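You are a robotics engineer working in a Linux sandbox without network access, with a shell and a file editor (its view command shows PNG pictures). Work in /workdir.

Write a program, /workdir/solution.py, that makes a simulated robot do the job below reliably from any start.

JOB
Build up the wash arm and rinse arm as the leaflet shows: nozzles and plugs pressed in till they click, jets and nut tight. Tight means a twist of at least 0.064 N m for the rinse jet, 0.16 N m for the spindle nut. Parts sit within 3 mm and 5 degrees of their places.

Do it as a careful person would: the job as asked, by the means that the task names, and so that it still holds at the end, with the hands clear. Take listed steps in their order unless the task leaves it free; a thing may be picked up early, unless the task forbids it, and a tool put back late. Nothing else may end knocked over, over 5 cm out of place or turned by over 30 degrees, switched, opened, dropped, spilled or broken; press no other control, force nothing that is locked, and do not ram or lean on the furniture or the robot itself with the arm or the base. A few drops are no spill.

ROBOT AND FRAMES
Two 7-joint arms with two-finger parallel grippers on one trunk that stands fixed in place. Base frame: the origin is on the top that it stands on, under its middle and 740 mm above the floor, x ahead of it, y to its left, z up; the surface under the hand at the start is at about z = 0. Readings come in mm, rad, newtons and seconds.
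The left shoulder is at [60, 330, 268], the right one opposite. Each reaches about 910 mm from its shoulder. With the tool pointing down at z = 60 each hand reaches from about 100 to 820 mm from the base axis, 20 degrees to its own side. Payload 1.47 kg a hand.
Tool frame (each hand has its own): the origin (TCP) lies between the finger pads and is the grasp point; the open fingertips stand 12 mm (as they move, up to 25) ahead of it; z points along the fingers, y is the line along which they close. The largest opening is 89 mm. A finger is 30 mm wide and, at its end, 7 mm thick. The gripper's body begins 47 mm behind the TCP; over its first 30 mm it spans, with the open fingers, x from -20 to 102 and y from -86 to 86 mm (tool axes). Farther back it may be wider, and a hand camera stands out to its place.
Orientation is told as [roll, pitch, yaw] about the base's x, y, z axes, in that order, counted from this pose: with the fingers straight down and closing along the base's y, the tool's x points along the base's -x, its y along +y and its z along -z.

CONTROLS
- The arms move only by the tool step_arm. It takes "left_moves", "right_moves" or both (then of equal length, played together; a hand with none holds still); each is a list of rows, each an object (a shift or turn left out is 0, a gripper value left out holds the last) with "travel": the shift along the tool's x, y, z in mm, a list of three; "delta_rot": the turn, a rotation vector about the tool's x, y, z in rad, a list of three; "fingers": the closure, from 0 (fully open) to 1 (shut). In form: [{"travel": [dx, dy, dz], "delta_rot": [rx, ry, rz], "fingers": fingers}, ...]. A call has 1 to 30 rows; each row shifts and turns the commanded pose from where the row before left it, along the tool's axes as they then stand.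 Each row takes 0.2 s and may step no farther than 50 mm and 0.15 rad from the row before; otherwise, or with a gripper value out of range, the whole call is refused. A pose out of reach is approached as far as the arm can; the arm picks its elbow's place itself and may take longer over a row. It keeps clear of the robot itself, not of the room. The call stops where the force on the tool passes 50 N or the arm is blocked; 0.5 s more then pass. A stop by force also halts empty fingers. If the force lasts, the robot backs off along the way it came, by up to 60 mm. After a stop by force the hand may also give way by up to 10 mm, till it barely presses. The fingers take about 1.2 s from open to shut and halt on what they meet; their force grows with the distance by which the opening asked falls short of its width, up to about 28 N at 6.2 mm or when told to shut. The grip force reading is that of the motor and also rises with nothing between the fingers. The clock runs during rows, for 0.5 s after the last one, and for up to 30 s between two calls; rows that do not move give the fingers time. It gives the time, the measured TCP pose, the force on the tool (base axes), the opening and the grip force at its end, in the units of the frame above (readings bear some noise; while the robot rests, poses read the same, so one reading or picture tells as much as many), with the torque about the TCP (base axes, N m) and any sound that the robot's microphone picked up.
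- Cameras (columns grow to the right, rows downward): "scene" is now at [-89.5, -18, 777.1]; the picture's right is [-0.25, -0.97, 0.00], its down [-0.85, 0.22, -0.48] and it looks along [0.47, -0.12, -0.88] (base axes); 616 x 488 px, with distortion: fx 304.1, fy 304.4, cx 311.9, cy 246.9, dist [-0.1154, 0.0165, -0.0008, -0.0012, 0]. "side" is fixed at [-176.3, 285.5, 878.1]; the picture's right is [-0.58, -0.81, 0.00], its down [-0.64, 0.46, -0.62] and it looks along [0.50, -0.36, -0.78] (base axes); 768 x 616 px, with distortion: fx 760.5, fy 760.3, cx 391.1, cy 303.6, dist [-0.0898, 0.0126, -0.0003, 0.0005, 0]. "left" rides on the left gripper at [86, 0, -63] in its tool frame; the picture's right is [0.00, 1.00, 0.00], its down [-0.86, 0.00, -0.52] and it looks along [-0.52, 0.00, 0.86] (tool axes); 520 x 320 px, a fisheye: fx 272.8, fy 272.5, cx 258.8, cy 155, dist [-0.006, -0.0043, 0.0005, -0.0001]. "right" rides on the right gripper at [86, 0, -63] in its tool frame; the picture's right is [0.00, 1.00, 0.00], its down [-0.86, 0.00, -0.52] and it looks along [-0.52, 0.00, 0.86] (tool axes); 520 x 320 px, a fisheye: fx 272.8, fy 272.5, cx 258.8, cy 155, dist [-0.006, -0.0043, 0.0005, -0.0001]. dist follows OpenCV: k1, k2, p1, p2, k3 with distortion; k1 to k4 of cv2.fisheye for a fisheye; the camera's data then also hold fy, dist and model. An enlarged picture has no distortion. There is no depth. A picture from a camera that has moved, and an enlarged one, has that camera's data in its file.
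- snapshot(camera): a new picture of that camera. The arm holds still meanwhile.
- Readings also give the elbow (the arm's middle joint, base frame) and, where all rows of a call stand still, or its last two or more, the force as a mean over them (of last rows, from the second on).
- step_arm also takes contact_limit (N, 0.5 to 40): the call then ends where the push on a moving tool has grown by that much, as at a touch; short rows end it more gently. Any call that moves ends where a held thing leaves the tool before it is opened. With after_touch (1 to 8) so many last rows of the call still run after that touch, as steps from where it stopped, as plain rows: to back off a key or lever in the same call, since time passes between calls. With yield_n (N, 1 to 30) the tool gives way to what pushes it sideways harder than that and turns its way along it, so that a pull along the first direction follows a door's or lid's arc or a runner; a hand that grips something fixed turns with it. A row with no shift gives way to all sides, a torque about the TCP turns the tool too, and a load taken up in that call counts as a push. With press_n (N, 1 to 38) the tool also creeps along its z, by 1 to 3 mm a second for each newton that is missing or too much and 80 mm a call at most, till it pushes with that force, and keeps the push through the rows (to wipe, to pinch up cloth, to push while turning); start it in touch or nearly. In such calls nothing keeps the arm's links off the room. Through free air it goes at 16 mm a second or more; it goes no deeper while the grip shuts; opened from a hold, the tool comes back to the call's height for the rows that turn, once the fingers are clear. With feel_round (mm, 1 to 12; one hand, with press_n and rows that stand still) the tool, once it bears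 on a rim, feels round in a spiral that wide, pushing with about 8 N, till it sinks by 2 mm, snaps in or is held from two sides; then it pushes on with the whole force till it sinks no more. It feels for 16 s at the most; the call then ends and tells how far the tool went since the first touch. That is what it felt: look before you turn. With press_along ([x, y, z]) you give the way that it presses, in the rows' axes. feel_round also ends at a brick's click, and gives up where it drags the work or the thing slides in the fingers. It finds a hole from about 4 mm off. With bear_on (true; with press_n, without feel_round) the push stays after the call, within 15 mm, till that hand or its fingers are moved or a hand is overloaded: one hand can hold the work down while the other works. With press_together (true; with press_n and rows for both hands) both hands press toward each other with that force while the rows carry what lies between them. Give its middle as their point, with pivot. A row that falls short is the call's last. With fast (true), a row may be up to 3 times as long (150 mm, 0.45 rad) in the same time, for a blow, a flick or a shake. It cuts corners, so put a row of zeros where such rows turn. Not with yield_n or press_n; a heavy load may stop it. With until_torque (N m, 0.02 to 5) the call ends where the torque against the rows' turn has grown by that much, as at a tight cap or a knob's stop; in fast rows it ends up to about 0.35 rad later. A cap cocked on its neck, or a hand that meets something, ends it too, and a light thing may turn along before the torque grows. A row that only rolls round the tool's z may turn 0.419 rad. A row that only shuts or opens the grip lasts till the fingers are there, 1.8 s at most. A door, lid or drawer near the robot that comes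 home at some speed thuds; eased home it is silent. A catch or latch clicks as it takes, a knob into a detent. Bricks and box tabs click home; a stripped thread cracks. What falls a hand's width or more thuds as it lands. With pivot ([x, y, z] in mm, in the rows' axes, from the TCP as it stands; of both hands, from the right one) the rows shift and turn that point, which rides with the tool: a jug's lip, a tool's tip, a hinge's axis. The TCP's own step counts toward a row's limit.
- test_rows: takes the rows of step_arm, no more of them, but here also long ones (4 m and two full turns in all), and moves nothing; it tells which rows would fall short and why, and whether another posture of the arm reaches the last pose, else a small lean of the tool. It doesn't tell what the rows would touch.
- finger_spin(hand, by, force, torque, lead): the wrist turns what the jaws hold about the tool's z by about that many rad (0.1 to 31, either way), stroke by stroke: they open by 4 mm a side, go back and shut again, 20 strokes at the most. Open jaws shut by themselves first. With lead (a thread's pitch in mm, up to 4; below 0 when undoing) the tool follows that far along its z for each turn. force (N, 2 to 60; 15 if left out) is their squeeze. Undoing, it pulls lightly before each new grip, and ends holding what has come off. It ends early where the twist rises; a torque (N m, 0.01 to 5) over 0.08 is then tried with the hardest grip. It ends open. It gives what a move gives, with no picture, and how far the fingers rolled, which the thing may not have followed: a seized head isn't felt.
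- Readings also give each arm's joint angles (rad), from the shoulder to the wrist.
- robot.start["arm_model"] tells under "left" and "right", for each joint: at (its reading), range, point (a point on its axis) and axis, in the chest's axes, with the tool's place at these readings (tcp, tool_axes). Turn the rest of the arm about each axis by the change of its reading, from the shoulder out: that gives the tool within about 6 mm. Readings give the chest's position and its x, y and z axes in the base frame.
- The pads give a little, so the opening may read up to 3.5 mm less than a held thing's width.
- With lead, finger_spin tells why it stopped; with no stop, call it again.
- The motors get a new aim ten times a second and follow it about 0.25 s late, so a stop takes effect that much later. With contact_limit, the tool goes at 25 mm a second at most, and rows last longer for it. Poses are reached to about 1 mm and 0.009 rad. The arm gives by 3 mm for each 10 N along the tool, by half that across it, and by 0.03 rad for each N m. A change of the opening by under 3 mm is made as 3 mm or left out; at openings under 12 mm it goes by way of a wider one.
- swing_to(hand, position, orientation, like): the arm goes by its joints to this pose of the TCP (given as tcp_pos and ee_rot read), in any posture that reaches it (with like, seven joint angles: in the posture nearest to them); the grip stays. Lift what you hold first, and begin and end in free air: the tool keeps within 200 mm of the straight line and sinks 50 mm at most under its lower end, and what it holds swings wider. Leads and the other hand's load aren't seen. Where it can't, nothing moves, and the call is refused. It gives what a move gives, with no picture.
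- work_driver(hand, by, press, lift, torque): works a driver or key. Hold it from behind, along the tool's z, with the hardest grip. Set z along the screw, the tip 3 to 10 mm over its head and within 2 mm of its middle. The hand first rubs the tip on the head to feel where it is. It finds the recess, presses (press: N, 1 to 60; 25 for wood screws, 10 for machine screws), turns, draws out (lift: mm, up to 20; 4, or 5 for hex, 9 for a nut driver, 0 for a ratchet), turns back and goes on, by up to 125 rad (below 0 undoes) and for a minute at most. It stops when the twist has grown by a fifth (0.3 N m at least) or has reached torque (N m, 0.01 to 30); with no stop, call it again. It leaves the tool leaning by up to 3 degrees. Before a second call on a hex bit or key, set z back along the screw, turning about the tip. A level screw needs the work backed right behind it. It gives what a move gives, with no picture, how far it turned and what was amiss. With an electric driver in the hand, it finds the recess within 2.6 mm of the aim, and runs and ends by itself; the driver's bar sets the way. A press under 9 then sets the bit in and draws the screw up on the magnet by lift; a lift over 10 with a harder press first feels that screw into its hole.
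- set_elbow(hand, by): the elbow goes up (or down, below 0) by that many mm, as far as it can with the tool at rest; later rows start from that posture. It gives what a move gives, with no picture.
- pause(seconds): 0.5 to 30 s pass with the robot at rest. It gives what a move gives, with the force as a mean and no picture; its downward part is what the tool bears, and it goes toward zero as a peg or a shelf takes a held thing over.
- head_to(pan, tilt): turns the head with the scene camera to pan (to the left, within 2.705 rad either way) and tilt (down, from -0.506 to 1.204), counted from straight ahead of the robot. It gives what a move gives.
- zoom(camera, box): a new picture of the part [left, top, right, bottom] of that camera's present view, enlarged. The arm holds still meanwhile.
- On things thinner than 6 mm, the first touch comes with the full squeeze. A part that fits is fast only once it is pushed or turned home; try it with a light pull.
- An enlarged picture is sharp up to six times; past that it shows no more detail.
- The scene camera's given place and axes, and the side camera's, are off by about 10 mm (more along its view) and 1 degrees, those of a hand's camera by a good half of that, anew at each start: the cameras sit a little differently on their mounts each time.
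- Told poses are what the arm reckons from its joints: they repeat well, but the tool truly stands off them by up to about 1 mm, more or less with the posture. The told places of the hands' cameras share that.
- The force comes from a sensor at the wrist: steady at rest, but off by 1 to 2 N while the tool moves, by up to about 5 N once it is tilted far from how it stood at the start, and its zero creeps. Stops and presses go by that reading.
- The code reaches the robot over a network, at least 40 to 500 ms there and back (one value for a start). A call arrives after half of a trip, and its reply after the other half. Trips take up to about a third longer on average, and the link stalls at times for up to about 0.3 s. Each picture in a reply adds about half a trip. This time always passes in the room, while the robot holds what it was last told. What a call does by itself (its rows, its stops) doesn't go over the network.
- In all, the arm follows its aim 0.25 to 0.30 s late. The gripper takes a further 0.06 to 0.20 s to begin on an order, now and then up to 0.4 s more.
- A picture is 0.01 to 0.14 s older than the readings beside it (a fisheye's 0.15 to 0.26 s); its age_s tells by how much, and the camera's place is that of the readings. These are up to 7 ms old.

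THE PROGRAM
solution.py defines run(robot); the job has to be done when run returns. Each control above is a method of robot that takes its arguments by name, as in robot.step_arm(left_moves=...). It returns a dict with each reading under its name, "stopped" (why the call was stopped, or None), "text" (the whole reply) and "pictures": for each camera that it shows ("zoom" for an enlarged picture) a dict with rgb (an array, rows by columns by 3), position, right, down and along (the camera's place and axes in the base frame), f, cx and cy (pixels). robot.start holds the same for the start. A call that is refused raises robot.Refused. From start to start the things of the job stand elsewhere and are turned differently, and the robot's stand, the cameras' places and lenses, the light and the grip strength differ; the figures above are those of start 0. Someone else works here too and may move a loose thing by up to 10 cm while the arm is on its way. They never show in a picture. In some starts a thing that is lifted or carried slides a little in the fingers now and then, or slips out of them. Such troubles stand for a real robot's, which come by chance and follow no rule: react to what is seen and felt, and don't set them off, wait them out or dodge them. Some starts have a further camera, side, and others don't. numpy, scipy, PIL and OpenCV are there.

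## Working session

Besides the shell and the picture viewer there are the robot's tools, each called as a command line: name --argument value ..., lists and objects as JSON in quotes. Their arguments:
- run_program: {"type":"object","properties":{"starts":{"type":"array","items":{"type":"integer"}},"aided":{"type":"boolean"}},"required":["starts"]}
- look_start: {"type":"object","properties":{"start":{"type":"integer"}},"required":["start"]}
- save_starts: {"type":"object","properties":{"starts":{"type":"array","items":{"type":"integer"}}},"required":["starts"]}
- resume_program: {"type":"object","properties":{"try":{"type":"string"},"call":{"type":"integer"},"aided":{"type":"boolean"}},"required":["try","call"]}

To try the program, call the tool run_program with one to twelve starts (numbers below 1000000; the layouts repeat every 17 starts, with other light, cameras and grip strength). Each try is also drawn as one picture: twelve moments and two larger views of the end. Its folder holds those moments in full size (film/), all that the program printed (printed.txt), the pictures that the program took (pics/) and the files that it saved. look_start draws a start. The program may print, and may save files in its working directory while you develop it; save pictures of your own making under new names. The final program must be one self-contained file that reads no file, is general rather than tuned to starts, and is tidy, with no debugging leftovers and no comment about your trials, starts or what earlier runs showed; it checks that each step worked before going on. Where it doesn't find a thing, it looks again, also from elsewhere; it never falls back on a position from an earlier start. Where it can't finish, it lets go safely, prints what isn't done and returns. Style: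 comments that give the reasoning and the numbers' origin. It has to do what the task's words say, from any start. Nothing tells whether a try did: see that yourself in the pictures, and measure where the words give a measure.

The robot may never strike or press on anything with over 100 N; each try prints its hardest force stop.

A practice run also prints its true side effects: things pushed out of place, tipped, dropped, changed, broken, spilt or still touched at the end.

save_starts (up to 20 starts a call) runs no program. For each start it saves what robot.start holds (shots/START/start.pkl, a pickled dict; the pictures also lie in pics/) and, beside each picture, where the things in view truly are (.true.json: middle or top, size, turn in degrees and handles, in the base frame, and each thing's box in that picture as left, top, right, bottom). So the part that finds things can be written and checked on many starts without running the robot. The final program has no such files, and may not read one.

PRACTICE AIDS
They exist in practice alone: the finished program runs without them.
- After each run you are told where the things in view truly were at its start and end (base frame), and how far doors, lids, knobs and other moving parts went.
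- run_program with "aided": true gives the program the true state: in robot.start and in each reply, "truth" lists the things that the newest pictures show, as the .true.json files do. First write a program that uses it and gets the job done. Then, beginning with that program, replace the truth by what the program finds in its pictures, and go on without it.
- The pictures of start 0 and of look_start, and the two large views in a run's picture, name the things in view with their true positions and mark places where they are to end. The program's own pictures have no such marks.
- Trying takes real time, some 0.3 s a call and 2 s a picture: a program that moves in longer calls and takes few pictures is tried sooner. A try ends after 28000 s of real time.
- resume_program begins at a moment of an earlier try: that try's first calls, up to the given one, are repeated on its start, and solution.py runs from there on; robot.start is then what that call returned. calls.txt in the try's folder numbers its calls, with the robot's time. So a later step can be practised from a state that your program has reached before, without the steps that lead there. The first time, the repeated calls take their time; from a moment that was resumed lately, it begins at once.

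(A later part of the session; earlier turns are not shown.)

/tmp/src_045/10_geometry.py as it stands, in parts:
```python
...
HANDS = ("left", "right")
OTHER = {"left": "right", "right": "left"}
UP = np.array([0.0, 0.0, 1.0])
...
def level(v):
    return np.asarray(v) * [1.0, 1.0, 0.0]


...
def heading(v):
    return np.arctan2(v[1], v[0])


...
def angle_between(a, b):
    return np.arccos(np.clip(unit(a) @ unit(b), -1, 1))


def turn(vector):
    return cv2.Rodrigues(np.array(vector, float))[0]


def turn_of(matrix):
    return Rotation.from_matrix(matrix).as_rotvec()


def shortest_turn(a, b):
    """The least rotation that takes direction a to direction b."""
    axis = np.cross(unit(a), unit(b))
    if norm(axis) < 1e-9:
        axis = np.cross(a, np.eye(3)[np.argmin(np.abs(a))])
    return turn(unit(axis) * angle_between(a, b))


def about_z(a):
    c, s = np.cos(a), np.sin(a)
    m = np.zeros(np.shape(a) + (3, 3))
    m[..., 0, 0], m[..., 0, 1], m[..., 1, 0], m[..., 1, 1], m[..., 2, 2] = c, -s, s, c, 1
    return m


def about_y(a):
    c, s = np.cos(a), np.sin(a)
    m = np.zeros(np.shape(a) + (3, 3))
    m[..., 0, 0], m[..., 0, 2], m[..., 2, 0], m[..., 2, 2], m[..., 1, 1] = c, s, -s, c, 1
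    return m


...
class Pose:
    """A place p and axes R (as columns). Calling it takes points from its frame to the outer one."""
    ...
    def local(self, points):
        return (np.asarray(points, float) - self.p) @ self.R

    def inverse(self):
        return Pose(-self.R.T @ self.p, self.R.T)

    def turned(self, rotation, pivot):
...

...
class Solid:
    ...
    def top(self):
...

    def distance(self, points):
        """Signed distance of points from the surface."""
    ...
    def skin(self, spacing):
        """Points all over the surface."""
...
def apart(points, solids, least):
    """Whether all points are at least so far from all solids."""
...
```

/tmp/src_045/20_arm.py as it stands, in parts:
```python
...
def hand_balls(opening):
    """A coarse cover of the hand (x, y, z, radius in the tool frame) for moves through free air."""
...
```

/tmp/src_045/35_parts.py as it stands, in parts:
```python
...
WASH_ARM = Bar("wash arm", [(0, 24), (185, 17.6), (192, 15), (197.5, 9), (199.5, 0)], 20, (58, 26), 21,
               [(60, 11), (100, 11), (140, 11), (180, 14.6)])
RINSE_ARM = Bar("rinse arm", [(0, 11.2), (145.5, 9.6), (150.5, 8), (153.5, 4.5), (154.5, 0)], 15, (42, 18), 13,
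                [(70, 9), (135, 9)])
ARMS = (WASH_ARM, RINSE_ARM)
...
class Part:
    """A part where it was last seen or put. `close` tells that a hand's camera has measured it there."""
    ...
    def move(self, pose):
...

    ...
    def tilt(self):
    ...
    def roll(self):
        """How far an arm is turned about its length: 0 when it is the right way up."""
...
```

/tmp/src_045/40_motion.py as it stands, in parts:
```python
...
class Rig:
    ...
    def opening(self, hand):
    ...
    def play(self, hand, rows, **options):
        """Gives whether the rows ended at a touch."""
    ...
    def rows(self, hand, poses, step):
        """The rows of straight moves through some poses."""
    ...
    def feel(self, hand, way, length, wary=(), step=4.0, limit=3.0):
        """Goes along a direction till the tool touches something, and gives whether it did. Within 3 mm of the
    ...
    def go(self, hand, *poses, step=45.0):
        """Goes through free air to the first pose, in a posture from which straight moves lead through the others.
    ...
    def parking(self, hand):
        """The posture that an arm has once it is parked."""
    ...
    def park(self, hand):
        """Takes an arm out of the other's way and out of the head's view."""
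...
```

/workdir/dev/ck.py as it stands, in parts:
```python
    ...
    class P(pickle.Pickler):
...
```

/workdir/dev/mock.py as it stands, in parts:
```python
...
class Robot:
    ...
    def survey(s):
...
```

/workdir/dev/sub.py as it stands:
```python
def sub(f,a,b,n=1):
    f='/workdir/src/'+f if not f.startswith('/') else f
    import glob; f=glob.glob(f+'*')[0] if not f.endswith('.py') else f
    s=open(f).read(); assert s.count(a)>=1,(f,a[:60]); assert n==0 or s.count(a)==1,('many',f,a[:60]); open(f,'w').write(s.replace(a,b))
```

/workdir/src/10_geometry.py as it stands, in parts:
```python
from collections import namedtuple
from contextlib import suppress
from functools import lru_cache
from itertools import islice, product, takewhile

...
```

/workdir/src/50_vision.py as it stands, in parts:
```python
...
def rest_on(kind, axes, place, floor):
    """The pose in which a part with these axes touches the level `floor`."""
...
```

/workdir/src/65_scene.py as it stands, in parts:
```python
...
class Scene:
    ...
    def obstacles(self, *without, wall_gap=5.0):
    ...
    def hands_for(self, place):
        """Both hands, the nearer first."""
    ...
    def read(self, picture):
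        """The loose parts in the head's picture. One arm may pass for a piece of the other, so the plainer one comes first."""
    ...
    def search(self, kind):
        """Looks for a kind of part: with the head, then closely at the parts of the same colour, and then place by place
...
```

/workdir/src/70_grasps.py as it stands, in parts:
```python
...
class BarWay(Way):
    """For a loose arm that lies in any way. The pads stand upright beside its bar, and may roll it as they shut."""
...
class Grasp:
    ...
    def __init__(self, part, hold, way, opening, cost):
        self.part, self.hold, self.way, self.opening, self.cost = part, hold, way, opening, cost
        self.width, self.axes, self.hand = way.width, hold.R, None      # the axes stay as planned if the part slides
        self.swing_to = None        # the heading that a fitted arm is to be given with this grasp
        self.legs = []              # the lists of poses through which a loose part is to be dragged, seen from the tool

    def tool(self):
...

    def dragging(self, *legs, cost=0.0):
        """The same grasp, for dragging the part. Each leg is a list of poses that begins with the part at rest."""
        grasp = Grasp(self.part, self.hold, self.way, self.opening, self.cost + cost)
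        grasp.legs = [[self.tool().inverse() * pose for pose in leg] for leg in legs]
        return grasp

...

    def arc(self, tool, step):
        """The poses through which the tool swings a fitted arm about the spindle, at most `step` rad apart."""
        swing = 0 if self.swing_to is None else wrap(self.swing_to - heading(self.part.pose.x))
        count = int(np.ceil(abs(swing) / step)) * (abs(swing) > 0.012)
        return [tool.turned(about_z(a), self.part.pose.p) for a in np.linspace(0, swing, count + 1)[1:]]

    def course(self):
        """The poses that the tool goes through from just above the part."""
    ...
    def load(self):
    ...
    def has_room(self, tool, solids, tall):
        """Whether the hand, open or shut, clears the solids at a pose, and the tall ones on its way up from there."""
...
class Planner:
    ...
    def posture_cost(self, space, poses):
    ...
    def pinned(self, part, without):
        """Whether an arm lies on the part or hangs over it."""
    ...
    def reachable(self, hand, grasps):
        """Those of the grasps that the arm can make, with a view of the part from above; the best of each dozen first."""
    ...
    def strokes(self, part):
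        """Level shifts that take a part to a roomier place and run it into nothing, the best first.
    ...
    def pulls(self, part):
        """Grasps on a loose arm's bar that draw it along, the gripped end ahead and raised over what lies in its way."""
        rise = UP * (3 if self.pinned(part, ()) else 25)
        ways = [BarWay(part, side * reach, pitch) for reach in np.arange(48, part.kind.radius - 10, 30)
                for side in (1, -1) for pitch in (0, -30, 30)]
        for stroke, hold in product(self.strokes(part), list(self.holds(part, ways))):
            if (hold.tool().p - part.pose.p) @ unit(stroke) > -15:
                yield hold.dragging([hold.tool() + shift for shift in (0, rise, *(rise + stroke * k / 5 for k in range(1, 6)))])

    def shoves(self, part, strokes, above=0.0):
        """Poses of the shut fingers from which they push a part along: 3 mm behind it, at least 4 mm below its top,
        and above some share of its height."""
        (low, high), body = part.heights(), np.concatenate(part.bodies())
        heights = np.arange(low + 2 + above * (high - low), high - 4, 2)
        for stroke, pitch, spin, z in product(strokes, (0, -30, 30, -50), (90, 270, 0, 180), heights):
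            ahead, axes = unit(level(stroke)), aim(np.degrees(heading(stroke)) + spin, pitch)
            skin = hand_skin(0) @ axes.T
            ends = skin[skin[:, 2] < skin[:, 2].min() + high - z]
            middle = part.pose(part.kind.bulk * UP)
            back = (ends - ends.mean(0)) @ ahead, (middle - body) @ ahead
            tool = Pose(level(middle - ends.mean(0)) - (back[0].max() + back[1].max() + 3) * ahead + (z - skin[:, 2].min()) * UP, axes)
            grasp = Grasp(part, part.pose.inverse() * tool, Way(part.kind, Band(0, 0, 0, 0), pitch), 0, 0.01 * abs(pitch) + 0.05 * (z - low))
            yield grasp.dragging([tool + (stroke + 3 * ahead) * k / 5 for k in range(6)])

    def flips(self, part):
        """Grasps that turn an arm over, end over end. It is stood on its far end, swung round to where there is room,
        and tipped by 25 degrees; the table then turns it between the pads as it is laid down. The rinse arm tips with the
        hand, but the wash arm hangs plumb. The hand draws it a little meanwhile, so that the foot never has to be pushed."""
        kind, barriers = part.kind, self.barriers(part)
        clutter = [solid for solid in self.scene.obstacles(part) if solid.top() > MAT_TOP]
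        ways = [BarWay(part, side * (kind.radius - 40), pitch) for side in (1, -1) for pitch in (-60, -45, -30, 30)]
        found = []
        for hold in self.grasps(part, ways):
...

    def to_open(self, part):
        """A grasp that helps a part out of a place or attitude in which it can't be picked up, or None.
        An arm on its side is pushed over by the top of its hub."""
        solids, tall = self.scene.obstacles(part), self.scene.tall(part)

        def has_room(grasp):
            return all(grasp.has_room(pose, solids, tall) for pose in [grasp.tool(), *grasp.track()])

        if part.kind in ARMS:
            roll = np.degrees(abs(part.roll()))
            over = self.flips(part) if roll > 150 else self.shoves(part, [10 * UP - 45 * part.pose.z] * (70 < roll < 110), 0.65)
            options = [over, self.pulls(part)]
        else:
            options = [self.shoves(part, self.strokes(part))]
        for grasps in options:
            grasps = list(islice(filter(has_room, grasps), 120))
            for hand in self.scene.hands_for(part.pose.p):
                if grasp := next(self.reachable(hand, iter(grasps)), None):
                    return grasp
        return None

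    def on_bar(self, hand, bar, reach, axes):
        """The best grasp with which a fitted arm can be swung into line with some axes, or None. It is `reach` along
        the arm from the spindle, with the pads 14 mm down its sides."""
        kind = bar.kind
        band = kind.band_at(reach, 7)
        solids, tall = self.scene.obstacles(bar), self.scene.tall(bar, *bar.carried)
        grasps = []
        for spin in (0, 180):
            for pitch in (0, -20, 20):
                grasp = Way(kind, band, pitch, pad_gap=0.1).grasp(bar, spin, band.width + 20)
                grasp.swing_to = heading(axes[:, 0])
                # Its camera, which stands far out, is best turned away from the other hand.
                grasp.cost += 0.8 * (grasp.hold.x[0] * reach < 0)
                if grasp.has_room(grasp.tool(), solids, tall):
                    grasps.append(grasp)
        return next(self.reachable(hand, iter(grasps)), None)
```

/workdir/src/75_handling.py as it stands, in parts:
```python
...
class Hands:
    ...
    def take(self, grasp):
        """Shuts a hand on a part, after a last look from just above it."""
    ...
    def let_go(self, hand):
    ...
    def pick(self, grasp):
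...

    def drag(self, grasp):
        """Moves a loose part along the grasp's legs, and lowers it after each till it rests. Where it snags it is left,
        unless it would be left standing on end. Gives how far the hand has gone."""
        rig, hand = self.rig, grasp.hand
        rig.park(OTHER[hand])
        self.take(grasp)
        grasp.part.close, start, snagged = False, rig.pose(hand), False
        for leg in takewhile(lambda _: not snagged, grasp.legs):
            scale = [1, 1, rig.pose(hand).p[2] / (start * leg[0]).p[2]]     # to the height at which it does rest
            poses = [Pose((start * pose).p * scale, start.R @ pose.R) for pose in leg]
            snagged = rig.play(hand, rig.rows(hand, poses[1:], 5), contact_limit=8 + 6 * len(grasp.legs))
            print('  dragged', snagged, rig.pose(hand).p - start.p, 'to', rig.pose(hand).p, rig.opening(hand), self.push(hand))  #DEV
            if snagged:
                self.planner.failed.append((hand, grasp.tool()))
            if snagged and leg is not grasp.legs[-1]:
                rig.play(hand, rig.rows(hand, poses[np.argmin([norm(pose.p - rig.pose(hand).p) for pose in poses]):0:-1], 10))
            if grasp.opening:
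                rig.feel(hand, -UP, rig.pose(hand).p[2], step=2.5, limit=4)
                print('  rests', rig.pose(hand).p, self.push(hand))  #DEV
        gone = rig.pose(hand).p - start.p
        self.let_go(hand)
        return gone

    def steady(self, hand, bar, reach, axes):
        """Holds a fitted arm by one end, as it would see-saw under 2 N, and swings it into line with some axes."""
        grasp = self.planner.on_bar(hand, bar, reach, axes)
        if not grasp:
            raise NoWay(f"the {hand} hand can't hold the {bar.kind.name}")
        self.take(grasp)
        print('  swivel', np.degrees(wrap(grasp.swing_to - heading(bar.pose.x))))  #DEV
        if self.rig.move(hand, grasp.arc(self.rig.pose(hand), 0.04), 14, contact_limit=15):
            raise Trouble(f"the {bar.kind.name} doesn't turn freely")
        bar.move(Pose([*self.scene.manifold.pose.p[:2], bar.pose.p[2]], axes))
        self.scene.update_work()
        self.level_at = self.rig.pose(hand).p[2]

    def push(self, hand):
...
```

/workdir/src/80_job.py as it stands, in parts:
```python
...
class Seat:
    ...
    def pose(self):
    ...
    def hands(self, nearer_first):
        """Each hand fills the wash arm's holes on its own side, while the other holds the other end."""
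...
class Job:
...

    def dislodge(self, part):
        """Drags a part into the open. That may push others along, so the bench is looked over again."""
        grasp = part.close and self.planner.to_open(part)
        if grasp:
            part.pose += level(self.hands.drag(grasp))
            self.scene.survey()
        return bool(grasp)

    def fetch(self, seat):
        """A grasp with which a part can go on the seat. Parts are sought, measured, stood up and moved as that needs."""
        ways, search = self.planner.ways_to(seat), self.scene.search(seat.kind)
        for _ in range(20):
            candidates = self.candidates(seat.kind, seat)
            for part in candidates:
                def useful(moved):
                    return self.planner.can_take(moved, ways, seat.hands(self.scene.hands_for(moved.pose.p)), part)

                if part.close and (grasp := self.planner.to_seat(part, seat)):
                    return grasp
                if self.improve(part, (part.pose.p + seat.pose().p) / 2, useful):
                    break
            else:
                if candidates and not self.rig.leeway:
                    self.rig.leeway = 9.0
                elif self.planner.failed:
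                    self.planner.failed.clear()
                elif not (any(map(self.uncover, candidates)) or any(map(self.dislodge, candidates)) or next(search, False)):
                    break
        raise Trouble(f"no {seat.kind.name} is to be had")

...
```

```bash
cd /workdir; cp -r src /tmp/src_046; cat > /tmp/ed.py <<'P'
exec(open('/workdir/dev/sub.py').read())
import re
s=open('/workdir/src/70_grasps.py').read()
a=s.index('    def flips(self, part):'); b=s.index('    def on_bar(self')
s=s[:a]+'''    def to_open(self, part):
        """A grasp that helps a part out of a place in which it can't be picked up, or None.
        An arm on its side is pushed over by the top of its hub."""
        solids, tall = self.scene.obstacles(part), self.scene.tall(part)
        if part.kind in ARMS:
            on_side = 70 < np.degrees(abs(part.roll())) < 110
            options = [self.shoves(part, [-45 * part.pose.z] * on_side, 0.65), self.pulls(part)]
        else:
            options = [self.shoves(part, self.strokes(part))]
        for grasps in options:
            grasps = list(islice((g for g in grasps if all(g.has_room(pose, solids, tall) for pose in g.course()[1:])), 120))
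            for hand in self.scene.hands_for(part.pose.p):
                if grasp := next(self.reachable(hand, iter(grasps)), None):
                    return grasp
        return None

    def layings(self, grasp, spots):
        """For an arm that hangs by one end: the goals that it can be laid in, each with the tool's poses. It is tipped
        past the plumb line and set on its foot; then the hand draws it along while it comes down, so that the foot
        never has to be pushed. The rinse arm tips by 25 degrees with the hand, the wash arm by 16 at the most."""
        part, side, length = grasp.part, np.sign(grasp.way.middle[0]), grasp.part.kind.radius + abs(grasp.way.middle[0])
        solids, tall, barriers = self.scene.obstacles(part), self.scene.tall(part), self.barriers(part)
        space = self.rig.space(grasp.hand, np.r_[hand_balls(grasp.width), grasp.load()], alone=True)
        for (place, yaw), about in product(spots, (0, np.pi)):
            goal = rest_on(part.kind, about_z(yaw + about), place, place[2])
            foot, way = goal([-side * part.kind.radius, 0, 0]), side * goal.x
            short, tipped = (goal.R @ about_y(side * np.radians(lean - 90)) @ grasp.hold.R for lean in (-10, 25))
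            righting = turn_of(shortest_turn(tipped[:, 2], -UP))
            steps = [(short, 0, 70), (tipped, 0, 70)] + [(turn(k * righting) @ tipped, 1.5 * k, 0) for k in np.linspace(0, 1, 9)]
            poses = [Pose(foot + length * ((1.1 * np.sin(angle) - 0.1) * way + np.cos(angle) * UP) + rise * UP, axes)
                     * Pose(-grasp.hold.local(grasp.way.middle)) for axes, angle, rise in steps]
            if (apart(foot - np.arange(0, 150, 10)[:, None] * way + 30 * UP, barriers, 30)
                    and all(grasp.has_room(pose, solids, tall) for pose in poses) and self.posture_cost(space, poses) < np.inf):
                yield goal, poses

    def to_turn_over(self, part):
        """For an arm that lies on its back: a grasp near one end, a goal and the poses that lay it there; or None.
        The 40 mm beyond the pads can swing through under the palm."""
        ways = [BarWay(part, side * (part.kind.radius - 40), pitch) for side in (1, -1) for pitch in (0, -30, 30, -50)]
        hoists = [hold.dragging([hold.tool() + (2 * part.kind.radius + 30) * UP]) for hold in self.grasps(part, ways)]
        spots = [*islice(self.spots(part, part.pose.p), 6), (part.pose.p - part.kind.top * UP, heading(part.pose.x))]
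        for hand in self.scene.hands_for(part.pose.p):
            for grasp in islice(self.reachable(hand, iter(hoists)), 4):
                for goal, poses in self.layings(grasp.hoisted(), spots):
                    return grasp, goal, poses
        return None

'''+s[b:]
open('/workdir/src/70_grasps.py','w').write(s)
sub('70','''        self.legs = []              # the lists of poses through which a loose part is to be dragged, seen from the tool
''','''        self.path = []              # the poses through which a loose part is to be dragged, seen from the tool
''')
a=s.index('    def dragging(self'); b=s.index('    def arc(self')
sub('70',s[a:b],'''    def dragging(self, poses):
        grasp = copy(self)
        grasp.path = [self.tool().inverse() * pose for pose in poses]
        return grasp

    def track(self):
        return [self.tool() * pose for pose in self.path]

    def hoisted(self):
        """The grasp once an arm has been raised by one end. The wash arm turns between the pads by some 74 degrees."""
        grasp = copy(self)
        if self.part.kind is WASH_ARM:
            grasp.hold = self.hold.turned(about_y(-np.radians(74) * np.sign(self.way.middle[0])), self.way.middle)
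        return grasp

''')
sub('70','for shift in (0, rise, *(rise + stroke * k / 5 for k in range(1, 6)))])','for shift in np.linspace(rise, rise + stroke, 6)])')
sub('70','(stroke + 3 * ahead) * k / 5 for k in range(6)])','(stroke + 3 * ahead) * k / 5 for k in range(1, 6)])')
sub('10','from contextlib import suppress\n','from contextlib import suppress\nfrom copy import copy\n')
s=open('/workdir/src/75_handling.py').read()
a=s.index('    def drag(self'); b=s.index('    def steady(self')
sub('75',s[a:b],'''    def slide(self, grasp, poses):
        """Draws or pushes a loose part along the table as far as it goes, and lets go once it rests."""
        rig, hand = self.rig, grasp.hand
        if rig.play(hand, rig.rows(hand, poses, 5), contact_limit=15):
            self.planner.failed.append((hand, grasp.tool()))
        print('  dragged', rig.state['stopped'], rig.pose(hand).p - poses[-1].p, 'to', rig.pose(hand).p, rig.opening(hand), self.push(hand))  #DEV
        if grasp.opening:
            rig.feel(hand, -UP, rig.pose(hand).p[2], step=2.5, limit=4)
            print('  rests', rig.pose(hand).p, self.push(hand))  #DEV
        grasp.part.pose += level(rig.pose(hand).p - grasp.tool().p)
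        grasp.part.close = False
        self.let_go(hand)

    def drag(self, grasp):
        self.rig.park(OTHER[grasp.hand])
        self.take(grasp)
        self.slide(grasp, grasp.track())

    def turn_over(self, grasp, goal, poses):
        """Hoists an arm by one end, sets its other end on the table and lays it down. That turns it between the pads."""
        rig, hand, part = self.rig, grasp.hand, grasp.part
        self.pick(grasp)
        rig.move(hand, grasp.track(), 15)
        rig.load[hand] = grasp.hoisted().load()
        rig.go(hand, *poses, step=25)
        rig.play(hand, rig.rows(hand, poses[1:2], 15))
        rig.feel(hand, -UP, 130, step=3)
        print('  on its foot', rig.pose(hand).p - poses[2].p, rig.opening(hand), self.push(hand))  #DEV
        scale = [1, 1, rig.pose(hand).p[2] / poses[2].p[2]]     # to the height at which it does stand
        part.pose, grasp.hold = goal, goal.inverse() * poses[-1]
        self.scene.loose.append(part)
        self.slide(grasp, [Pose(pose.p * scale, pose.R) for pose in poses[3:]])

''')
s=open('/workdir/src/80_job.py').read()
a=s.index('    def dislodge(self'); b=s.index('    def fetch(self')
sub('80',s[a:b],'''    def dislodge(self, part):
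        """Turns a fallen arm over, or drags a part into the open. That may push others along, so the bench is looked over again."""
        if not part.close:
            return False
        if part.kind in ARMS and part.tilt() > 150 and (plan := self.planner.to_turn_over(part)):
            self.hands.turn_over(*plan)
        elif grasp := self.planner.to_open(part):
            self.hands.drag(grasp)
        else:
            return False
        self.scene.survey()
        return True

''')
P
python3 /tmp/ed.py && cat > /tmp/e.py <<'P'
exec(open('/workdir/dev/off.py').read())
def say(*a): pass
import os
which=sys.argv[1]; run,ck=(os.environ.get('RUN','033_start57'),None)
tr=open(f'/workdir/runs/{run}/trace.txt').read(); import re
ck=re.search(r'\[(\d+)\] ===== '+which+' arm',tr)[1]
kind={'wash':WASH_ARM,'rinse':RINSE_ARM}[which]; rng=np.random.default_rng(1)
for n in range(int(sys.argv[3])):
    job=load(run,ck); S=job.scene; S.loose=[p for p in S.loose if p.kind is not kind]
    for h in HANDS: job.rig.state[h+'_joint angles']=job.rig.parking(h)
    while 1:
        R=about_z(rng.uniform(0,7))@turn([np.radians(float(sys.argv[2])),0,0]); p=S.manifold.pose.p+rng.uniform(-1,1,3)*[180,300,0]
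        part=Part(kind,rest_on(kind,R,p,0),close=True); sk=part.skin(6)
        low=[s for s in S.obstacles(wall_gap=0) if s.top()<=36 and s.distance(sk*[1,1,0]+[0,0,s.pose.p[2]]).min()<0]
        part.pose=part.pose+max([s.top() for s in low]+[0])*UP
        if apart(part.skin(6),S.obstacles(wall_gap=0),-1): break
    S.loose.append(part); t0=time.time(); P=job.planner
    plan=part.tilt()>150 and P.to_turn_over(part)
    if plan:
        g,goal,poses=plan
        print(part,'TURN',g.hand,g.way.pitch,g.way.middle[0].round(),round(g.cost,1),'goal',goal.p,round(np.degrees(heading(goal.x))),'lean',round(np.degrees(angle_between(poses[1].z,-UP))),poses[1].p,poses[-1].p,f'{time.time()-t0:.0f}s',flush=True); continue
    g=P.to_open(part)
    print(part,'roll',round(np.degrees(part.roll())),'pinned',P.pinned(part,()),'spots',len(list(islice(P.spots(part,part.pose.p),6))),'->',g and (g.hand,g.opening,g.way.pitch,g.way.middle[0].round(),round(g.cost,1),g.track()[-1].p-g.tool().p),f'{time.time()-t0:.0f}s',flush=True)
P
export OMP_NUM_THREADS=1; (timeout 500 python3 /tmp/e.py wash 180 16 > /tmp/o1 2>&1 &  timeout 500 python3 /tmp/e.py rinse 180 16 > /tmp/o2 2>&1; wait); cat /tmp/o1 /tmp/o2
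```

```text
wash[342.5 146.5  46.8] t180 a125 s1.00 TURN left 0 -160.0 2.3 goal [342.54 146.51  46.8 ] 125 lean 41 [212.8  331.35 488.24] [433.85  16.43  87.61] 1s
wash[291.1 -59.   47.6] t180 a-59 s1.00 TURN right 0 160.0 1.7 goal [ 530.15 -454.93   13.  ] 30 lean 41 [ 334.58 -567.85  454.44] [ 667.79 -375.47   53.81] 1s
wash[469.7  17.7  43. ] t180 a-110 s1.00 TURN left 0 -160.0 2.3 goal [469.75  17.69  43.01] 70 lean 41 [546.75 229.99 484.45] [ 415.56 -131.72   83.83] 1s
wash[497.1   5.7  29. ] t180 a-103 s1.00 TURN left -30 160.0 3.3 goal [497.09   5.65  29.  ] -103 lean 71 [546.44 223.18 473.32] [ 464.03 -140.08   71.31] 1s
wash[192.7  37.3  48.7] t180 a110 s1.00 TURN right 0 -160.0 2.6 goal [ 530.15 -454.93   13.  ] -150 lean 41 [ 334.58 -567.85  454.44] [ 667.79 -375.47   53.81] 3s
wash[ 291.6 -221.    47.6] t180 a-25 s1.00 TURN right 0 160.0 1.8 goal [ 530.15 -454.93   13.  ] 30 lean 41 [ 334.58 -567.85  454.44] [ 667.79 -375.47   53.81] 1s
wash[521. 146.  29.] t180 a-90 s1.00 TURN left 0 -160.0 1.9 goal [521.02 145.98  29.  ] 90 lean 41 [520.6  371.81 470.44] [521.31 -12.95  69.81] 1s
wash[278.5 111.   47.6] t180 a-95 s1.00 TURN left 0 -160.0 1.8 goal [278.54 111.    47.61] -95 lean 41 [ 258.27 -113.92  489.05] [292.81 269.29  88.43] 1s
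Traceback (most recent call last):
  File "/tmp/e.py", line 22, in <module>
    g=P.to_open(part)
  File "<string>", line 2112, in to_open
TypeError: can't multiply sequence by non-int of type 'numpy.bool'
Traceback (most recent call last):
  File "/tmp/e.py", line 22, in <module>
    g=P.to_open(part)
  File "<string>", line 2112, in to_open
TypeError: can't multiply sequence by non-int of type 'numpy.bool'
```

```bash
cd /workdir; python3 - <<'P'
exec(open('/workdir/dev/sub.py').read())
sub('70','''            on_side = 70 < np.degrees(abs(part.roll())) < 110
            options = [self.shoves(part, [-45 * part.pose.z] * on_side, 0.65), self.pulls(part)]''','''            options = [self.shoves(part, [-45 * level(part.pose.z)] if 70 < part.tilt() < 110 else [], 0.65), self.pulls(part)]''')
P
export OMP_NUM_THREADS=1; (timeout 500 python3 /tmp/e.py wash 180 20 > /tmp/o1 2>&1 &  timeout 500 python3 /tmp/e.py rinse 180 20 > /tmp/o2 2>&1; wait); cat /tmp/o1 /tmp/o2
```

```text
wash[342.5 146.5  46.8] t180 a125 s1.00 TURN left 0 -160.0 2.3 goal [342.54 146.51  46.8 ] 125 lean 41 [212.8  331.35 488.24] [433.85  16.43  87.61] 1s
wash[291.1 -59.   47.6] t180 a-59 s1.00 TURN right 0 160.0 1.7 goal [ 530.15 -454.93   13.  ] 30 lean 41 [ 334.58 -567.85  454.44] [ 667.79 -375.47   53.81] 1s
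wash[469.7  17.7  43. ] t180 a-110 s1.00 TURN left 0 -160.0 2.3 goal [469.75  17.69  43.01] 70 lean 41 [546.75 229.99 484.45] [ 415.56 -131.72   83.83] 1s
wash[497.1   5.7  29. ] t180 a-103 s1.00 TURN left -30 160.0 3.3 goal [497.09   5.65  29.  ] -103 lean 71 [546.44 223.18 473.32] [ 464.03 -140.08   71.31] 1s
wash[192.7  37.3  48.7] t180 a110 s1.00 TURN right 0 -160.0 2.6 goal [ 530.15 -454.93   13.  ] -150 lean 41 [ 334.58 -567.85  454.44] [ 667.79 -375.47   53.81] 3s
wash[ 291.6 -221.    47.6] t180 a-25 s1.00 TURN right 0 160.0 1.8 goal [ 530.15 -454.93   13.  ] 30 lean 41 [ 334.58 -567.85  454.44] [ 667.79 -375.47   53.81] 1s
wash[521. 146.  29.] t180 a-90 s1.00 TURN left 0 -160.0 1.9 goal [521.02 145.98  29.  ] 90 lean 41 [520.6  371.81 470.44] [521.31 -12.95  69.81] 1s
wash[278.5 111.   47.6] t180 a-95 s1.00 TURN left 0 -160.0 1.8 goal [278.54 111.    47.61] -95 lean 41 [ 258.27 -113.92  489.05] [292.81 269.29  88.43] 1s
wash[212.7 145.2  46.8] t180 a-27 s1.00 roll 180 pinned False spots 6 -> ('left', np.float64(57.7), 0, np.float64(48.0), np.float64(1.6), array([ 53.65, -26.87,  25.  ])) 6s
wash[304.2  64.7  46.8] t180 a150 s1.00 TURN left -30 160.0 2.8 goal [304.17  64.69  46.8 ] -30 lean 71 [110.1  174.66 491.12] [434.18  -8.98  89.11] 1s
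wash[ 192.2 -192.6   47.6] t180 a159 s1.00 TURN right 0 -160.0 1.7 goal [ 530.15 -454.93   13.  ] -150 lean 41 [ 334.58 -567.85  454.44] [ 667.79 -375.47   53.81] 1s
wash[ 277.7 -196.    47.6] t180 a40 s1.00 roll 180 pinned False spots 6 -> ('right', np.float64(57.7), -30, np.float64(-48.0), np.float64(3.3), array([-46.28, -38.18,  25.  ])) 4s
wash[464.9  68.6  33. ] t180 a103 s1.00 TURN left 0 160.0 1.7 goal [464.87  68.62  33.  ] -77 lean 41 [412.54 288.31 474.44] [501.69 -85.98  73.81] 1s
wash[341.7  48.9  46.8] t180 a151 s1.00 TURN left 30 160.0 2.7 goal [341.68  48.88  46.8 ] -29 lean 71 [146.78 157.37 491.12] [472.24 -23.8   89.11] 2s
wash[ 322.5 -284.3   47.6] t180 a180 s1.00 TURN right 0 -160.0 2.3 goal [ 530.15 -454.93   13.  ] -150 lean 41 [ 334.58 -567.85  454.44] [ 667.79 -375.47   53.81] 1s
wash[ 303.2 -162.3   48.7] t180 a114 s1.00 TURN right 0 -160.0 1.7 goal [ 530.15 -454.93   13.  ] -150 lean 41 [ 334.58 -567.85  454.44] [ 667.79 -375.47   53.81] 1s
wash[ 366.  -222.4   47.6] t180 a31 s1.00 TURN right 0 160.0 2.3 goal [ 530.15 -454.93   13.  ] 30 lean 41 [ 334.58 -567.85  454.44] [ 667.79 -375.47   53.81] 1s
wash[367.8 232.8  46.8] t180 a7 s1.00 roll 180 pinned False spots 6 -> ('left', np.float64(57.7), 0, np.float64(48.0), np.float64(1.5), array([59.59,  7.01, 25.  ])) 6s
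wash[ 349.5 -224.5   47.6] t180 a-60 s1.00 TURN right 0 -160.0 1.8 goal [ 530.15 -454.93   13.  ] -150 lean 41 [ 334.58 -567.85  454.44] [ 667.79 -375.47   53.81] 1s
wash[299.4 249.3  46.8] t180 a7 s1.00 roll 180 pinned False spots 6 -> ('left', np.float64(57.7), 0, np.float64(48.0), np.float64(1.5), array([59.58,  7.05, 25.  ])) 6s
rinse[342.3 146.9  29. ] t180 a125 s1.00 roll 180 pinned True spots 6 -> ('left', np.float64(33.7), -30, np.float64(48.0), np.float64(3.3), array([-97.67, 139.14,   3.  ])) 4s
rinse[199.8 102.4  29. ] t180 a-140 s1.00 roll 180 pinned False spots 6 -> ('left', np.float64(33.7), 0, np.float64(48.0), np.float64(1.8), array([ -4.79, -59.81,  25.  ])) 10s
rinse[ 335.  -227.7   29.4] t180 a54 s1.00 roll 180 pinned True spots 6 -> ('right', np.float64(33.0), 0, np.float64(-78.0), np.float64(2.4), array([ -40.38, -165.14,    3.  ])) 6s
rinse[290.8 -58.6  35.1] t180 a-59 s1.00 roll 180 pinned True spots 6 -> ('right', np.float64(33.7), 0, np.float64(-48.0), np.float64(1.7), array([-87.43, 145.8 ,   3.  ])) 4s
rinse[469.5  18.   35.1] t180 a-110 s1.00 TURN left 0 -115.0 1.8 goal [469.88 340.04   9.  ] 180 lean 115 [304.94 340.04 340.71] [583.9  340.04  46.57] 1s
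rinse[496.8   6.   25. ] t180 a-103 s1.00 TURN left 0 -115.0 1.8 goal [496.81   6.01  25.  ] -103 lean 115 [ 460.31 -154.85  356.71] [522.03 117.2   62.57] 1s
rinse[ 478.7 -235.    17. ] t180 a77 s1.00 TURN right 0 115.0 1.7 goal [ 485.17 -499.95    9.  ] 30 lean 115 [ 342.32 -582.42  340.71] [ 583.91 -442.94   46.57] 1s
rinse[192.4  37.7  25. ] t180 a110 s1.00 roll 180 pinned False spots 6 -> ('left', np.float64(33.7), 30, np.float64(48.0), np.float64(2.5), array([-20.44,  56.41,  25.  ])) 11s
rinse[ 291.3 -220.6   17. ] t180 a-25 s1.00 roll 180 pinned True spots 6 -> ('right', np.float64(33.7), -30, np.float64(-48.0), np.float64(3.0), array([-99.79,  46.28,   3.  ])) 4s
rinse[342.    3.9  39. ] t180 a-1 s1.00 roll 180 pinned True spots 6 -> ('left', np.float64(33.7), 0, np.float64(-48.0), np.float64(1.8), array([-109.98,    2.22,    3.  ])) 5s
rinse[520.7 146.3  25. ] t180 a-90 s1.00 TURN left 0 -115.0 1.7 goal [520.73 146.34  25.  ] -90 lean 115 [521.03 -18.61 356.71] [520.52 260.36  62.57] 1s
rinse[278.3 111.4  29. ] t180 a-95 s1.00 TURN left 0 115.0 1.7 goal [278.26 111.36  29.  ] -95 lean 115 [293.07 275.64 360.71] [268.02  -2.2   66.57] 2s
rinse[212.4 145.5  17. ] t180 a-27 s1.00 roll 180 pinned True spots 6 -> ('left', np.float64(33.7), 30, np.float64(-48.0), np.float64(3.5), array([-39.28,  45.35,   3.  ])) 4s
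rinse[303.9  65.   35.1] t180 a150 s1.00 roll 180 pinned True spots 6 -> ('left', np.float64(33.7), 0, np.float64(48.0), np.float64(2.7), array([-95.7 ,  54.23,   3.  ])) 4s
rinse[ 192.  -192.3   25. ] t180 a159 s1.00 TURN right 0 -115.0 1.8 goal [ 485.17 -499.95    9.  ] -150 lean 115 [ 342.32 -582.42  340.71] [ 583.91 -442.94   46.57] 1s
rinse[ 417.8 -121.5   29.4] t180 a42 s1.00 roll 180 pinned True spots 6 -> ('right', np.float64(33.7), 0, np.float64(48.0), np.float64(1.7), array([25.37, 54.37,  3.  ])) 2s
rinse[345.1 170.6  29. ] t180 a-98 s1.00 roll 180 pinned True spots 6 -> ('left', np.float64(33.7), 0, np.float64(-48.0), np.float64(1.9), array([ 14.84, 108.99,   3.  ])) 4s
rinse[ 277.4 -195.6   39. ] t180 a40 s1.00 roll 180 pinned True spots 6 -> ('right', np.float64(33.7), -30, np.float64(-48.0), np.float64(3.5), array([-57.37, -17.57,   3.  ])) 4s
rinse[464.6  69.   29. ] t180 a103 s1.00 TURN left 0 115.0 1.6 goal [469.88 340.04   9.  ] 0 lean 115 [304.94 340.04 340.71] [583.9  340.04  46.57] 1s
rinse[341.4  49.2  35.1] t180 a151 s1.00 roll 180 pinned True spots 6 -> ('left', np.float64(33.7), 0, np.float64(48.0), np.float64(3.0), array([-148.54,   82.68,    3.  ])) 4s
```

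```bash
cd /workdir; export OMP_NUM_THREADS=1; (timeout 500 python3 /tmp/e.py wash 90 12 > /tmp/o1 2>&1 &  timeout 500 python3 /tmp/e.py rinse 90 12 > /tmp/o2 2>&1; wait); cat /tmp/o1 /tmp/o2 | sed 's/np.float64//g'; sed -n 1,200p dev/mock.py
```

```text
wash[342.5 146.5  62.8] t90 a35 s1.00 roll 90 pinned False spots 6 -> ('left', 0, 0, (0.0), (2.5), array([-39.29, -27.58,   0.  ])) 3s
wash[291.1 -59.   63.6] t90 a-149 s1.00 roll 90 pinned False spots 6 -> ('right', 0, 0, (0.0), (2.5), array([41.17, 24.69,  0.  ])) 3s
wash[469.7  17.7  57. ] t90 a160 s1.00 roll 90 pinned False spots 6 -> ('left', 0, 0, (0.0), (2.4), array([ 45.12, -16.37,   0.  ])) 3s
wash[497.1   5.7  45. ] t90 a167 s1.00 roll 90 pinned False spots 6 -> ('left', 0, 0, (0.0), (2.4), array([ 46.81, -10.62,   0.  ])) 2s
wash[ 479.  -235.3   57.3] t90 a-13 s1.00 roll 90 pinned False spots 6 -> ('right', 0, 0, (0.0), (2.4), array([-46.74,  10.92,   0.  ])) 2s
wash[192.7  37.3  64.7] t90 a20 s1.00 roll 90 pinned False spots 6 -> ('left', 0, 0, (0.0), (2.6), array([-45.13, -16.35,   0.  ])) 2s
wash[ 291.6 -221.    63.6] t90 a-115 s1.00 roll 90 pinned False spots 6 -> ('right', 0, 0, (0.0), (2.9), array([20.19, 43.55, -0.  ])) 3s
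wash[ 537.1 -259.8   57. ] t90 a-127 s1.00 roll 90 pinned False spots 6 -> ('right', 0, 0, (0.0), (2.3), array([28.96, 38.28,  0.  ])) 2s
wash[342.3   3.6  64.7] t90 a-91 s1.00 roll 90 pinned False spots 6 -> ('left', 0, 0, (0.0), (2.6), array([ 0.97, 47.99,  0.  ])) 2s
wash[521. 146.  45.] t90 a-180 s1.00 roll 90 pinned False spots 6 -> ('left', 0, 0, (0.0), (2.3), array([48.  ,  0.09,  0.  ])) 3s
wash[278.5 111.   63.6] t90 a175 s1.00 roll 90 pinned False spots 6 -> ('left', 0, 0, (0.0), (2.5), array([47.81, -4.31,  0.  ])) 3s
wash[212.7 145.2  62.8] t90 a-117 s1.00 roll 90 pinned False spots 6 -> ('left', 0, 0, (0.0), (3.3), array([21.49, 42.92,  0.  ])) 2s
rinse[199.8 102.4  41. ] t90 a130 s1.00 roll 90 pinned False spots 6 -> ('left', 0, 0, (0.0), (2.3), array([ 31.13, -36.54,   0.  ])) 2s
rinse[469.5  18.   41.4] t90 a160 s1.00 roll 90 pinned False spots 6 -> ('left', 0, 0, (0.0), (1.9), array([ 45.12, -16.37,   0.  ])) 2s
rinse[496.8   6.   37. ] t90 a167 s1.00 roll 90 pinned False spots 6 -> ('left', 0, 0, (0.0), (1.9), array([ 46.81, -10.62,   0.  ])) 2s
rinse[484.9  60.2  51. ] t90 a-31 s1.00 roll 90 pinned False spots 6 -> ('left', 0, 0, (0.0), (1.8), array([-41.28,  24.49,   0.  ])) 2s
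rinse[ 478.7 -235.    29. ] t90 a-13 s1.00 roll 90 pinned False spots 6 -> ('right', 0, 0, (0.0), (1.8), array([-46.74,  10.92,   0.  ])) 2s
rinse[192.4  37.7  37. ] t90 a20 s1.00 roll 90 pinned False spots 6 -> ('left', 0, 0, (0.0), (2.1), array([-45.13, -16.35,   0.  ])) 2s
rinse[ 291.3 -220.6   29. ] t90 a-115 s1.00 roll 90 pinned True spots 6 -> ('right', 0, 0, (0.0), (2.4), array([20.19, 43.55,  0.  ])) 2s
rinse[520.7 146.3  37. ] t90 a-180 s1.00 roll 90 pinned False spots 6 -> ('left', 0, 0, (0.0), (1.8), array([48.  ,  0.09,  0.  ])) 2s
rinse[278.3 111.4  41. ] t90 a175 s1.00 roll 90 pinned False spots 6 -> ('left', 0, 0, (0.0), (2.0), array([47.81, -4.31,  0.  ])) 2s
rinse[212.4 145.5  29. ] t90 a-117 s1.00 roll 90 pinned True spots 6 -> ('left', 0, 0, (0.0), (2.7), array([21.49, 42.92,  0.  ])) 2s
rinse[ 192.  -192.3   37. ] t90 a69 s1.00 roll 90 pinned False spots 6 -> ('right', 0, 0, (0.0), (3.0), array([-17.26, -44.79,   0.  ])) 2s
rinse[ 417.8 -121.5   37. ] t90 a-48 s1.00 roll 90 pinned True spots 6 -> ('right', (27.0), 0, (48.0), (1.3), array([25.37, 54.37,  3.  ])) 2s
# kinematic mock: python3 dev/mock.py layout...   (tests planning and job logic only)
import glob,sys,time,json,re,traceback
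src=''.join(open(f).read() for f in sorted(glob.glob('/workdir/src/*.py')))
src='\n'.join(l for l in src.split('\n') if not ('#DEV' in l and ('.index' in l or 'ckpt' in l)))
V='-v' in sys.argv
exec(re.sub(r'\bprint\((.*#DEV)',r'say(\1',src))
np.set_printoptions(precision=1,suppress=True,linewidth=170)
def say(*a):
    if V or a[0] in ('blocker of',): print('   ',*a)
CAMERA_AXES = np.array([[0, -0.856, -0.517], [1, 0, 0], [0, -0.517, 0.856]])
class Refused(Exception): pass
class Robot:
    Refused=Refused
    def __init__(s):
        s.q={h:PARKING[2].copy() for h in HANDS}; s.w={h:88.7 for h in HANDS}; s.t=0; s.start=s.reply(); s.job=None; s.calls=0
    def reply(s,stopped=None,text='',**k):
        r=dict(text=text,stopped=stopped,**k)
        for h in HANDS:
            T=tool_pose(h,s.q[h]); r[h+'_tcp_pos']=T.p; r[h+'_ee_rot']=Rotation.from_matrix(T.R@TOOL_DOWN).as_euler('xyz'); r[h+'_joint angles']=s.q[h]; r[h+'_gripper_width']=s.w[h]; r[h+'_contact_force']=[0,0,0]; r[h+'_gripper_force']=0
        return r
    def swing_to(s,hand,like,**k): s.t+=1.5+np.abs(s.q[hand]-like).max(); s.calls+=1; s.q[hand]=np.array(like); return s.reply()
    def finger_spin(s,**k): s.t+=80; return s.reply('rose to the torque',**{'fingers rolled':34})
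    def step_arm(s,**k):
        s.calls+=1
        for h in HANDS:
            rows=k.get(h+'_moves',[]); s.t+=0.2*len(rows)+0.45
            for row in rows:
                T=tool_pose(h,s.q[h]); assert norm(np.array(row.get('travel',[0,0,0.])))<=50 and (norm(np.array(row.get('delta_rot',[0,0,0.])))<=0.15 or 'travel' not in row)
                if 'fingers' in row:
                    g=s.job.hands.grip[h]; s.w[h]=max(88.7*(1-row['fingers']),g.width if g else 0); continue
                if row==STILL: continue
                p=follow(h,s.q[h],T*Pose(row.get('travel',[0,0,0]),turn(row.get('delta_rot',[0,0,0]))))
                if p is None: raise RuntimeError('row fails '+h+str(s.q[h]))
                s.q[h]=p[-1]
        return s.reply(text='heard: snap' if 'left_moves' in k and 'right_moves' in k else '')
K={k.name:k for k in SMALL_KINDS+ARMS}
def layout(n,rng):
    T=json.load(open(f'/workdir/shots/{n}/pics/000_scene.true.json'))['things']; parts=[]
    m=[t for t in T if 'manifold' in t['name']][0]; bench=Pose([320,-50,0] if n==4 else m['centre'][:2]+[0])
    for t in T:
        if t['name'] in K:
            k=K[t['name']]; R=about_z(np.radians(t['yaw']))@turn(np.radians(t['tilt'])*np.eye(3)[0 if k in ARMS else 1]); h=k.points[:,2]
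            p=Pose(np.array(t['centre'])-R@[0,0,(h.min()+h.max())/2],R)
            if t['tilt'] in (0,90,180) and k not in ARMS: p=rest_on(k,R,p.p,min((0,8,10),key=lambda f:abs(f-p(k.points)[:,2].min())))
            parts.append(Part(k,p))
    return bench,Part(MANIFOLD,Pose(m['centre'][:2]+[0],about_z(np.radians(-5 if n==4 else 0))),close=True),parts
def trial(n):
    rng=np.random.default_rng(n); robot=Robot(); bench,man,parts=layout(n%17,rng)
    def init(s,rig): s.rig=rig; s.head=None
    Eyes.__init__=init; Eyes.find_bench=lambda s:s.set_bench(bench); Eyes.calibrate=lambda s:None
    Eyes.shoot=lambda s,name,t,r:Picture(np.zeros((4,4,3),np.float32),s.rig.pose(name)*Pose(CAMERA_AT,CAMERA_AXES),100,[2,2])
    def survey(s):
        if s.manifold: return
        s.manifold=man; s.loose=parts; s.update_work()
        for k in (NUT,JET,JET,JET,JET):
            while 1:
                p=bench([rng.uniform(-190,90),rng.uniform(-410,-150),0]); f=s.floor(p); lying=k is JET and rng.random()<0.3
                a=Part(k,rest_on(k,about_z(rng.uniform(0,7))@about_y(np.pi/2*lying),p,f))
                if f<=8 and apart(np.concatenate([x.skin(4) for x in a.solids()]),[x for o in parts for x in o.solids()]+s.fixtures[:-2]+man.solids(),4) and apart(a.pose(k.points),s.fixtures[-2:],-0.1): parts.append(a); break
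    def inspect(s,place):
        s.views(place,55,185)
        for p in s.loose: p.close|=norm(level(p.pose.p-place))<45 and p.kind not in ARMS
    Scene.survey=survey; Scene.inspect=inspect; Scene.refit=lambda s,pics,part,*a,**k:(part.pose,1.0)
    Scene.read_arm=lambda s,pics,part:Part(part.kind,part.pose*Pose([0,0,0],turn([-wrap(part.roll(),np.pi/2),0,0])),1.0,True)
    Hands.centre=lambda s,g,t:None; Hands.is_fast=lambda s,h:True
    def ease(s,hand,most,done=lambda:False):
        if not done(): s.bear(hand,4)
        return done()
    Hands.ease=ease
    globals()['fit']=lambda v,f,start,*a:(start,1.0,None)
    moves=[]; rel=Hands.relocate
    def relocate(s,g,goal): moves.append(f"{g.hand[0]}:{g.part.kind.name.split()[-1]}{g.part.tilt():.0f}>{abs(g.way.tilt):.0f}p{g.way.pitch}{'E' if g.way.by_ends else 'S'*(g.width!=g.part.kind.width)}"); rel(s,g,goal)
    Hands.relocate=relocate
    job=Job(robot); robot.job=job; job.set_up(); t0=time.time(); res='ok'
    try:
        for seat in job.seats:
            t1=time.time(); job.rig.leeway=0; say('==',seat); job.mount(seat)
            if time.time()-t1>25: moves.append(f'[{seat} {time.time()-t1:.0f}s]')
    except Exception as e:
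        res=f'FAIL at {seat}: {e!r}'
        if not isinstance(e,Trouble) or V: traceback.print_exc()
    Hands.relocate=rel; globals().update(job=job,seat=seat)
    print(n,res,f'cpu {time.time()-t0:.0f} sim {robot.t:.0f} calls {robot.calls}',' '.join(moves),flush=True)
for a in sys.argv[1:]:
    if a.isdigit(): trial(int(a))
def why(job,part,ways):
    P=job.planner; G=list(P.grasps(part,ways)); print('geometric',len(G),[(g.way.pitch,round(g.way.tilt),round(np.degrees(angle_between(g.tool().z,-UP)))) for g in G][:14])
    for h in HANDS:
        for g in G[:6]:
            sp=job.rig.space(h,hand_balls(g.opening),alone=True); q=postures(h,g.tool()); n0=len(q)
            q=q[(np.abs(q[:, 0]) < 2.6) & (np.abs(q[:, 2]) < 2.4) & (q[:, 3] > 0.55)]
            c=sp.clearance(q,True) if len(q) else [-99]; hov=sp.above(g.approach())
            print(h,n0,len(q),'best clear %.0f'%np.max(c),q[np.argmax(c)] if len(q) else '', 'hover',hov.p-g.tool().p,'entry',sp.entry([hov,g.approach(),g.tool()],job.rig.joints(h))[1])
```

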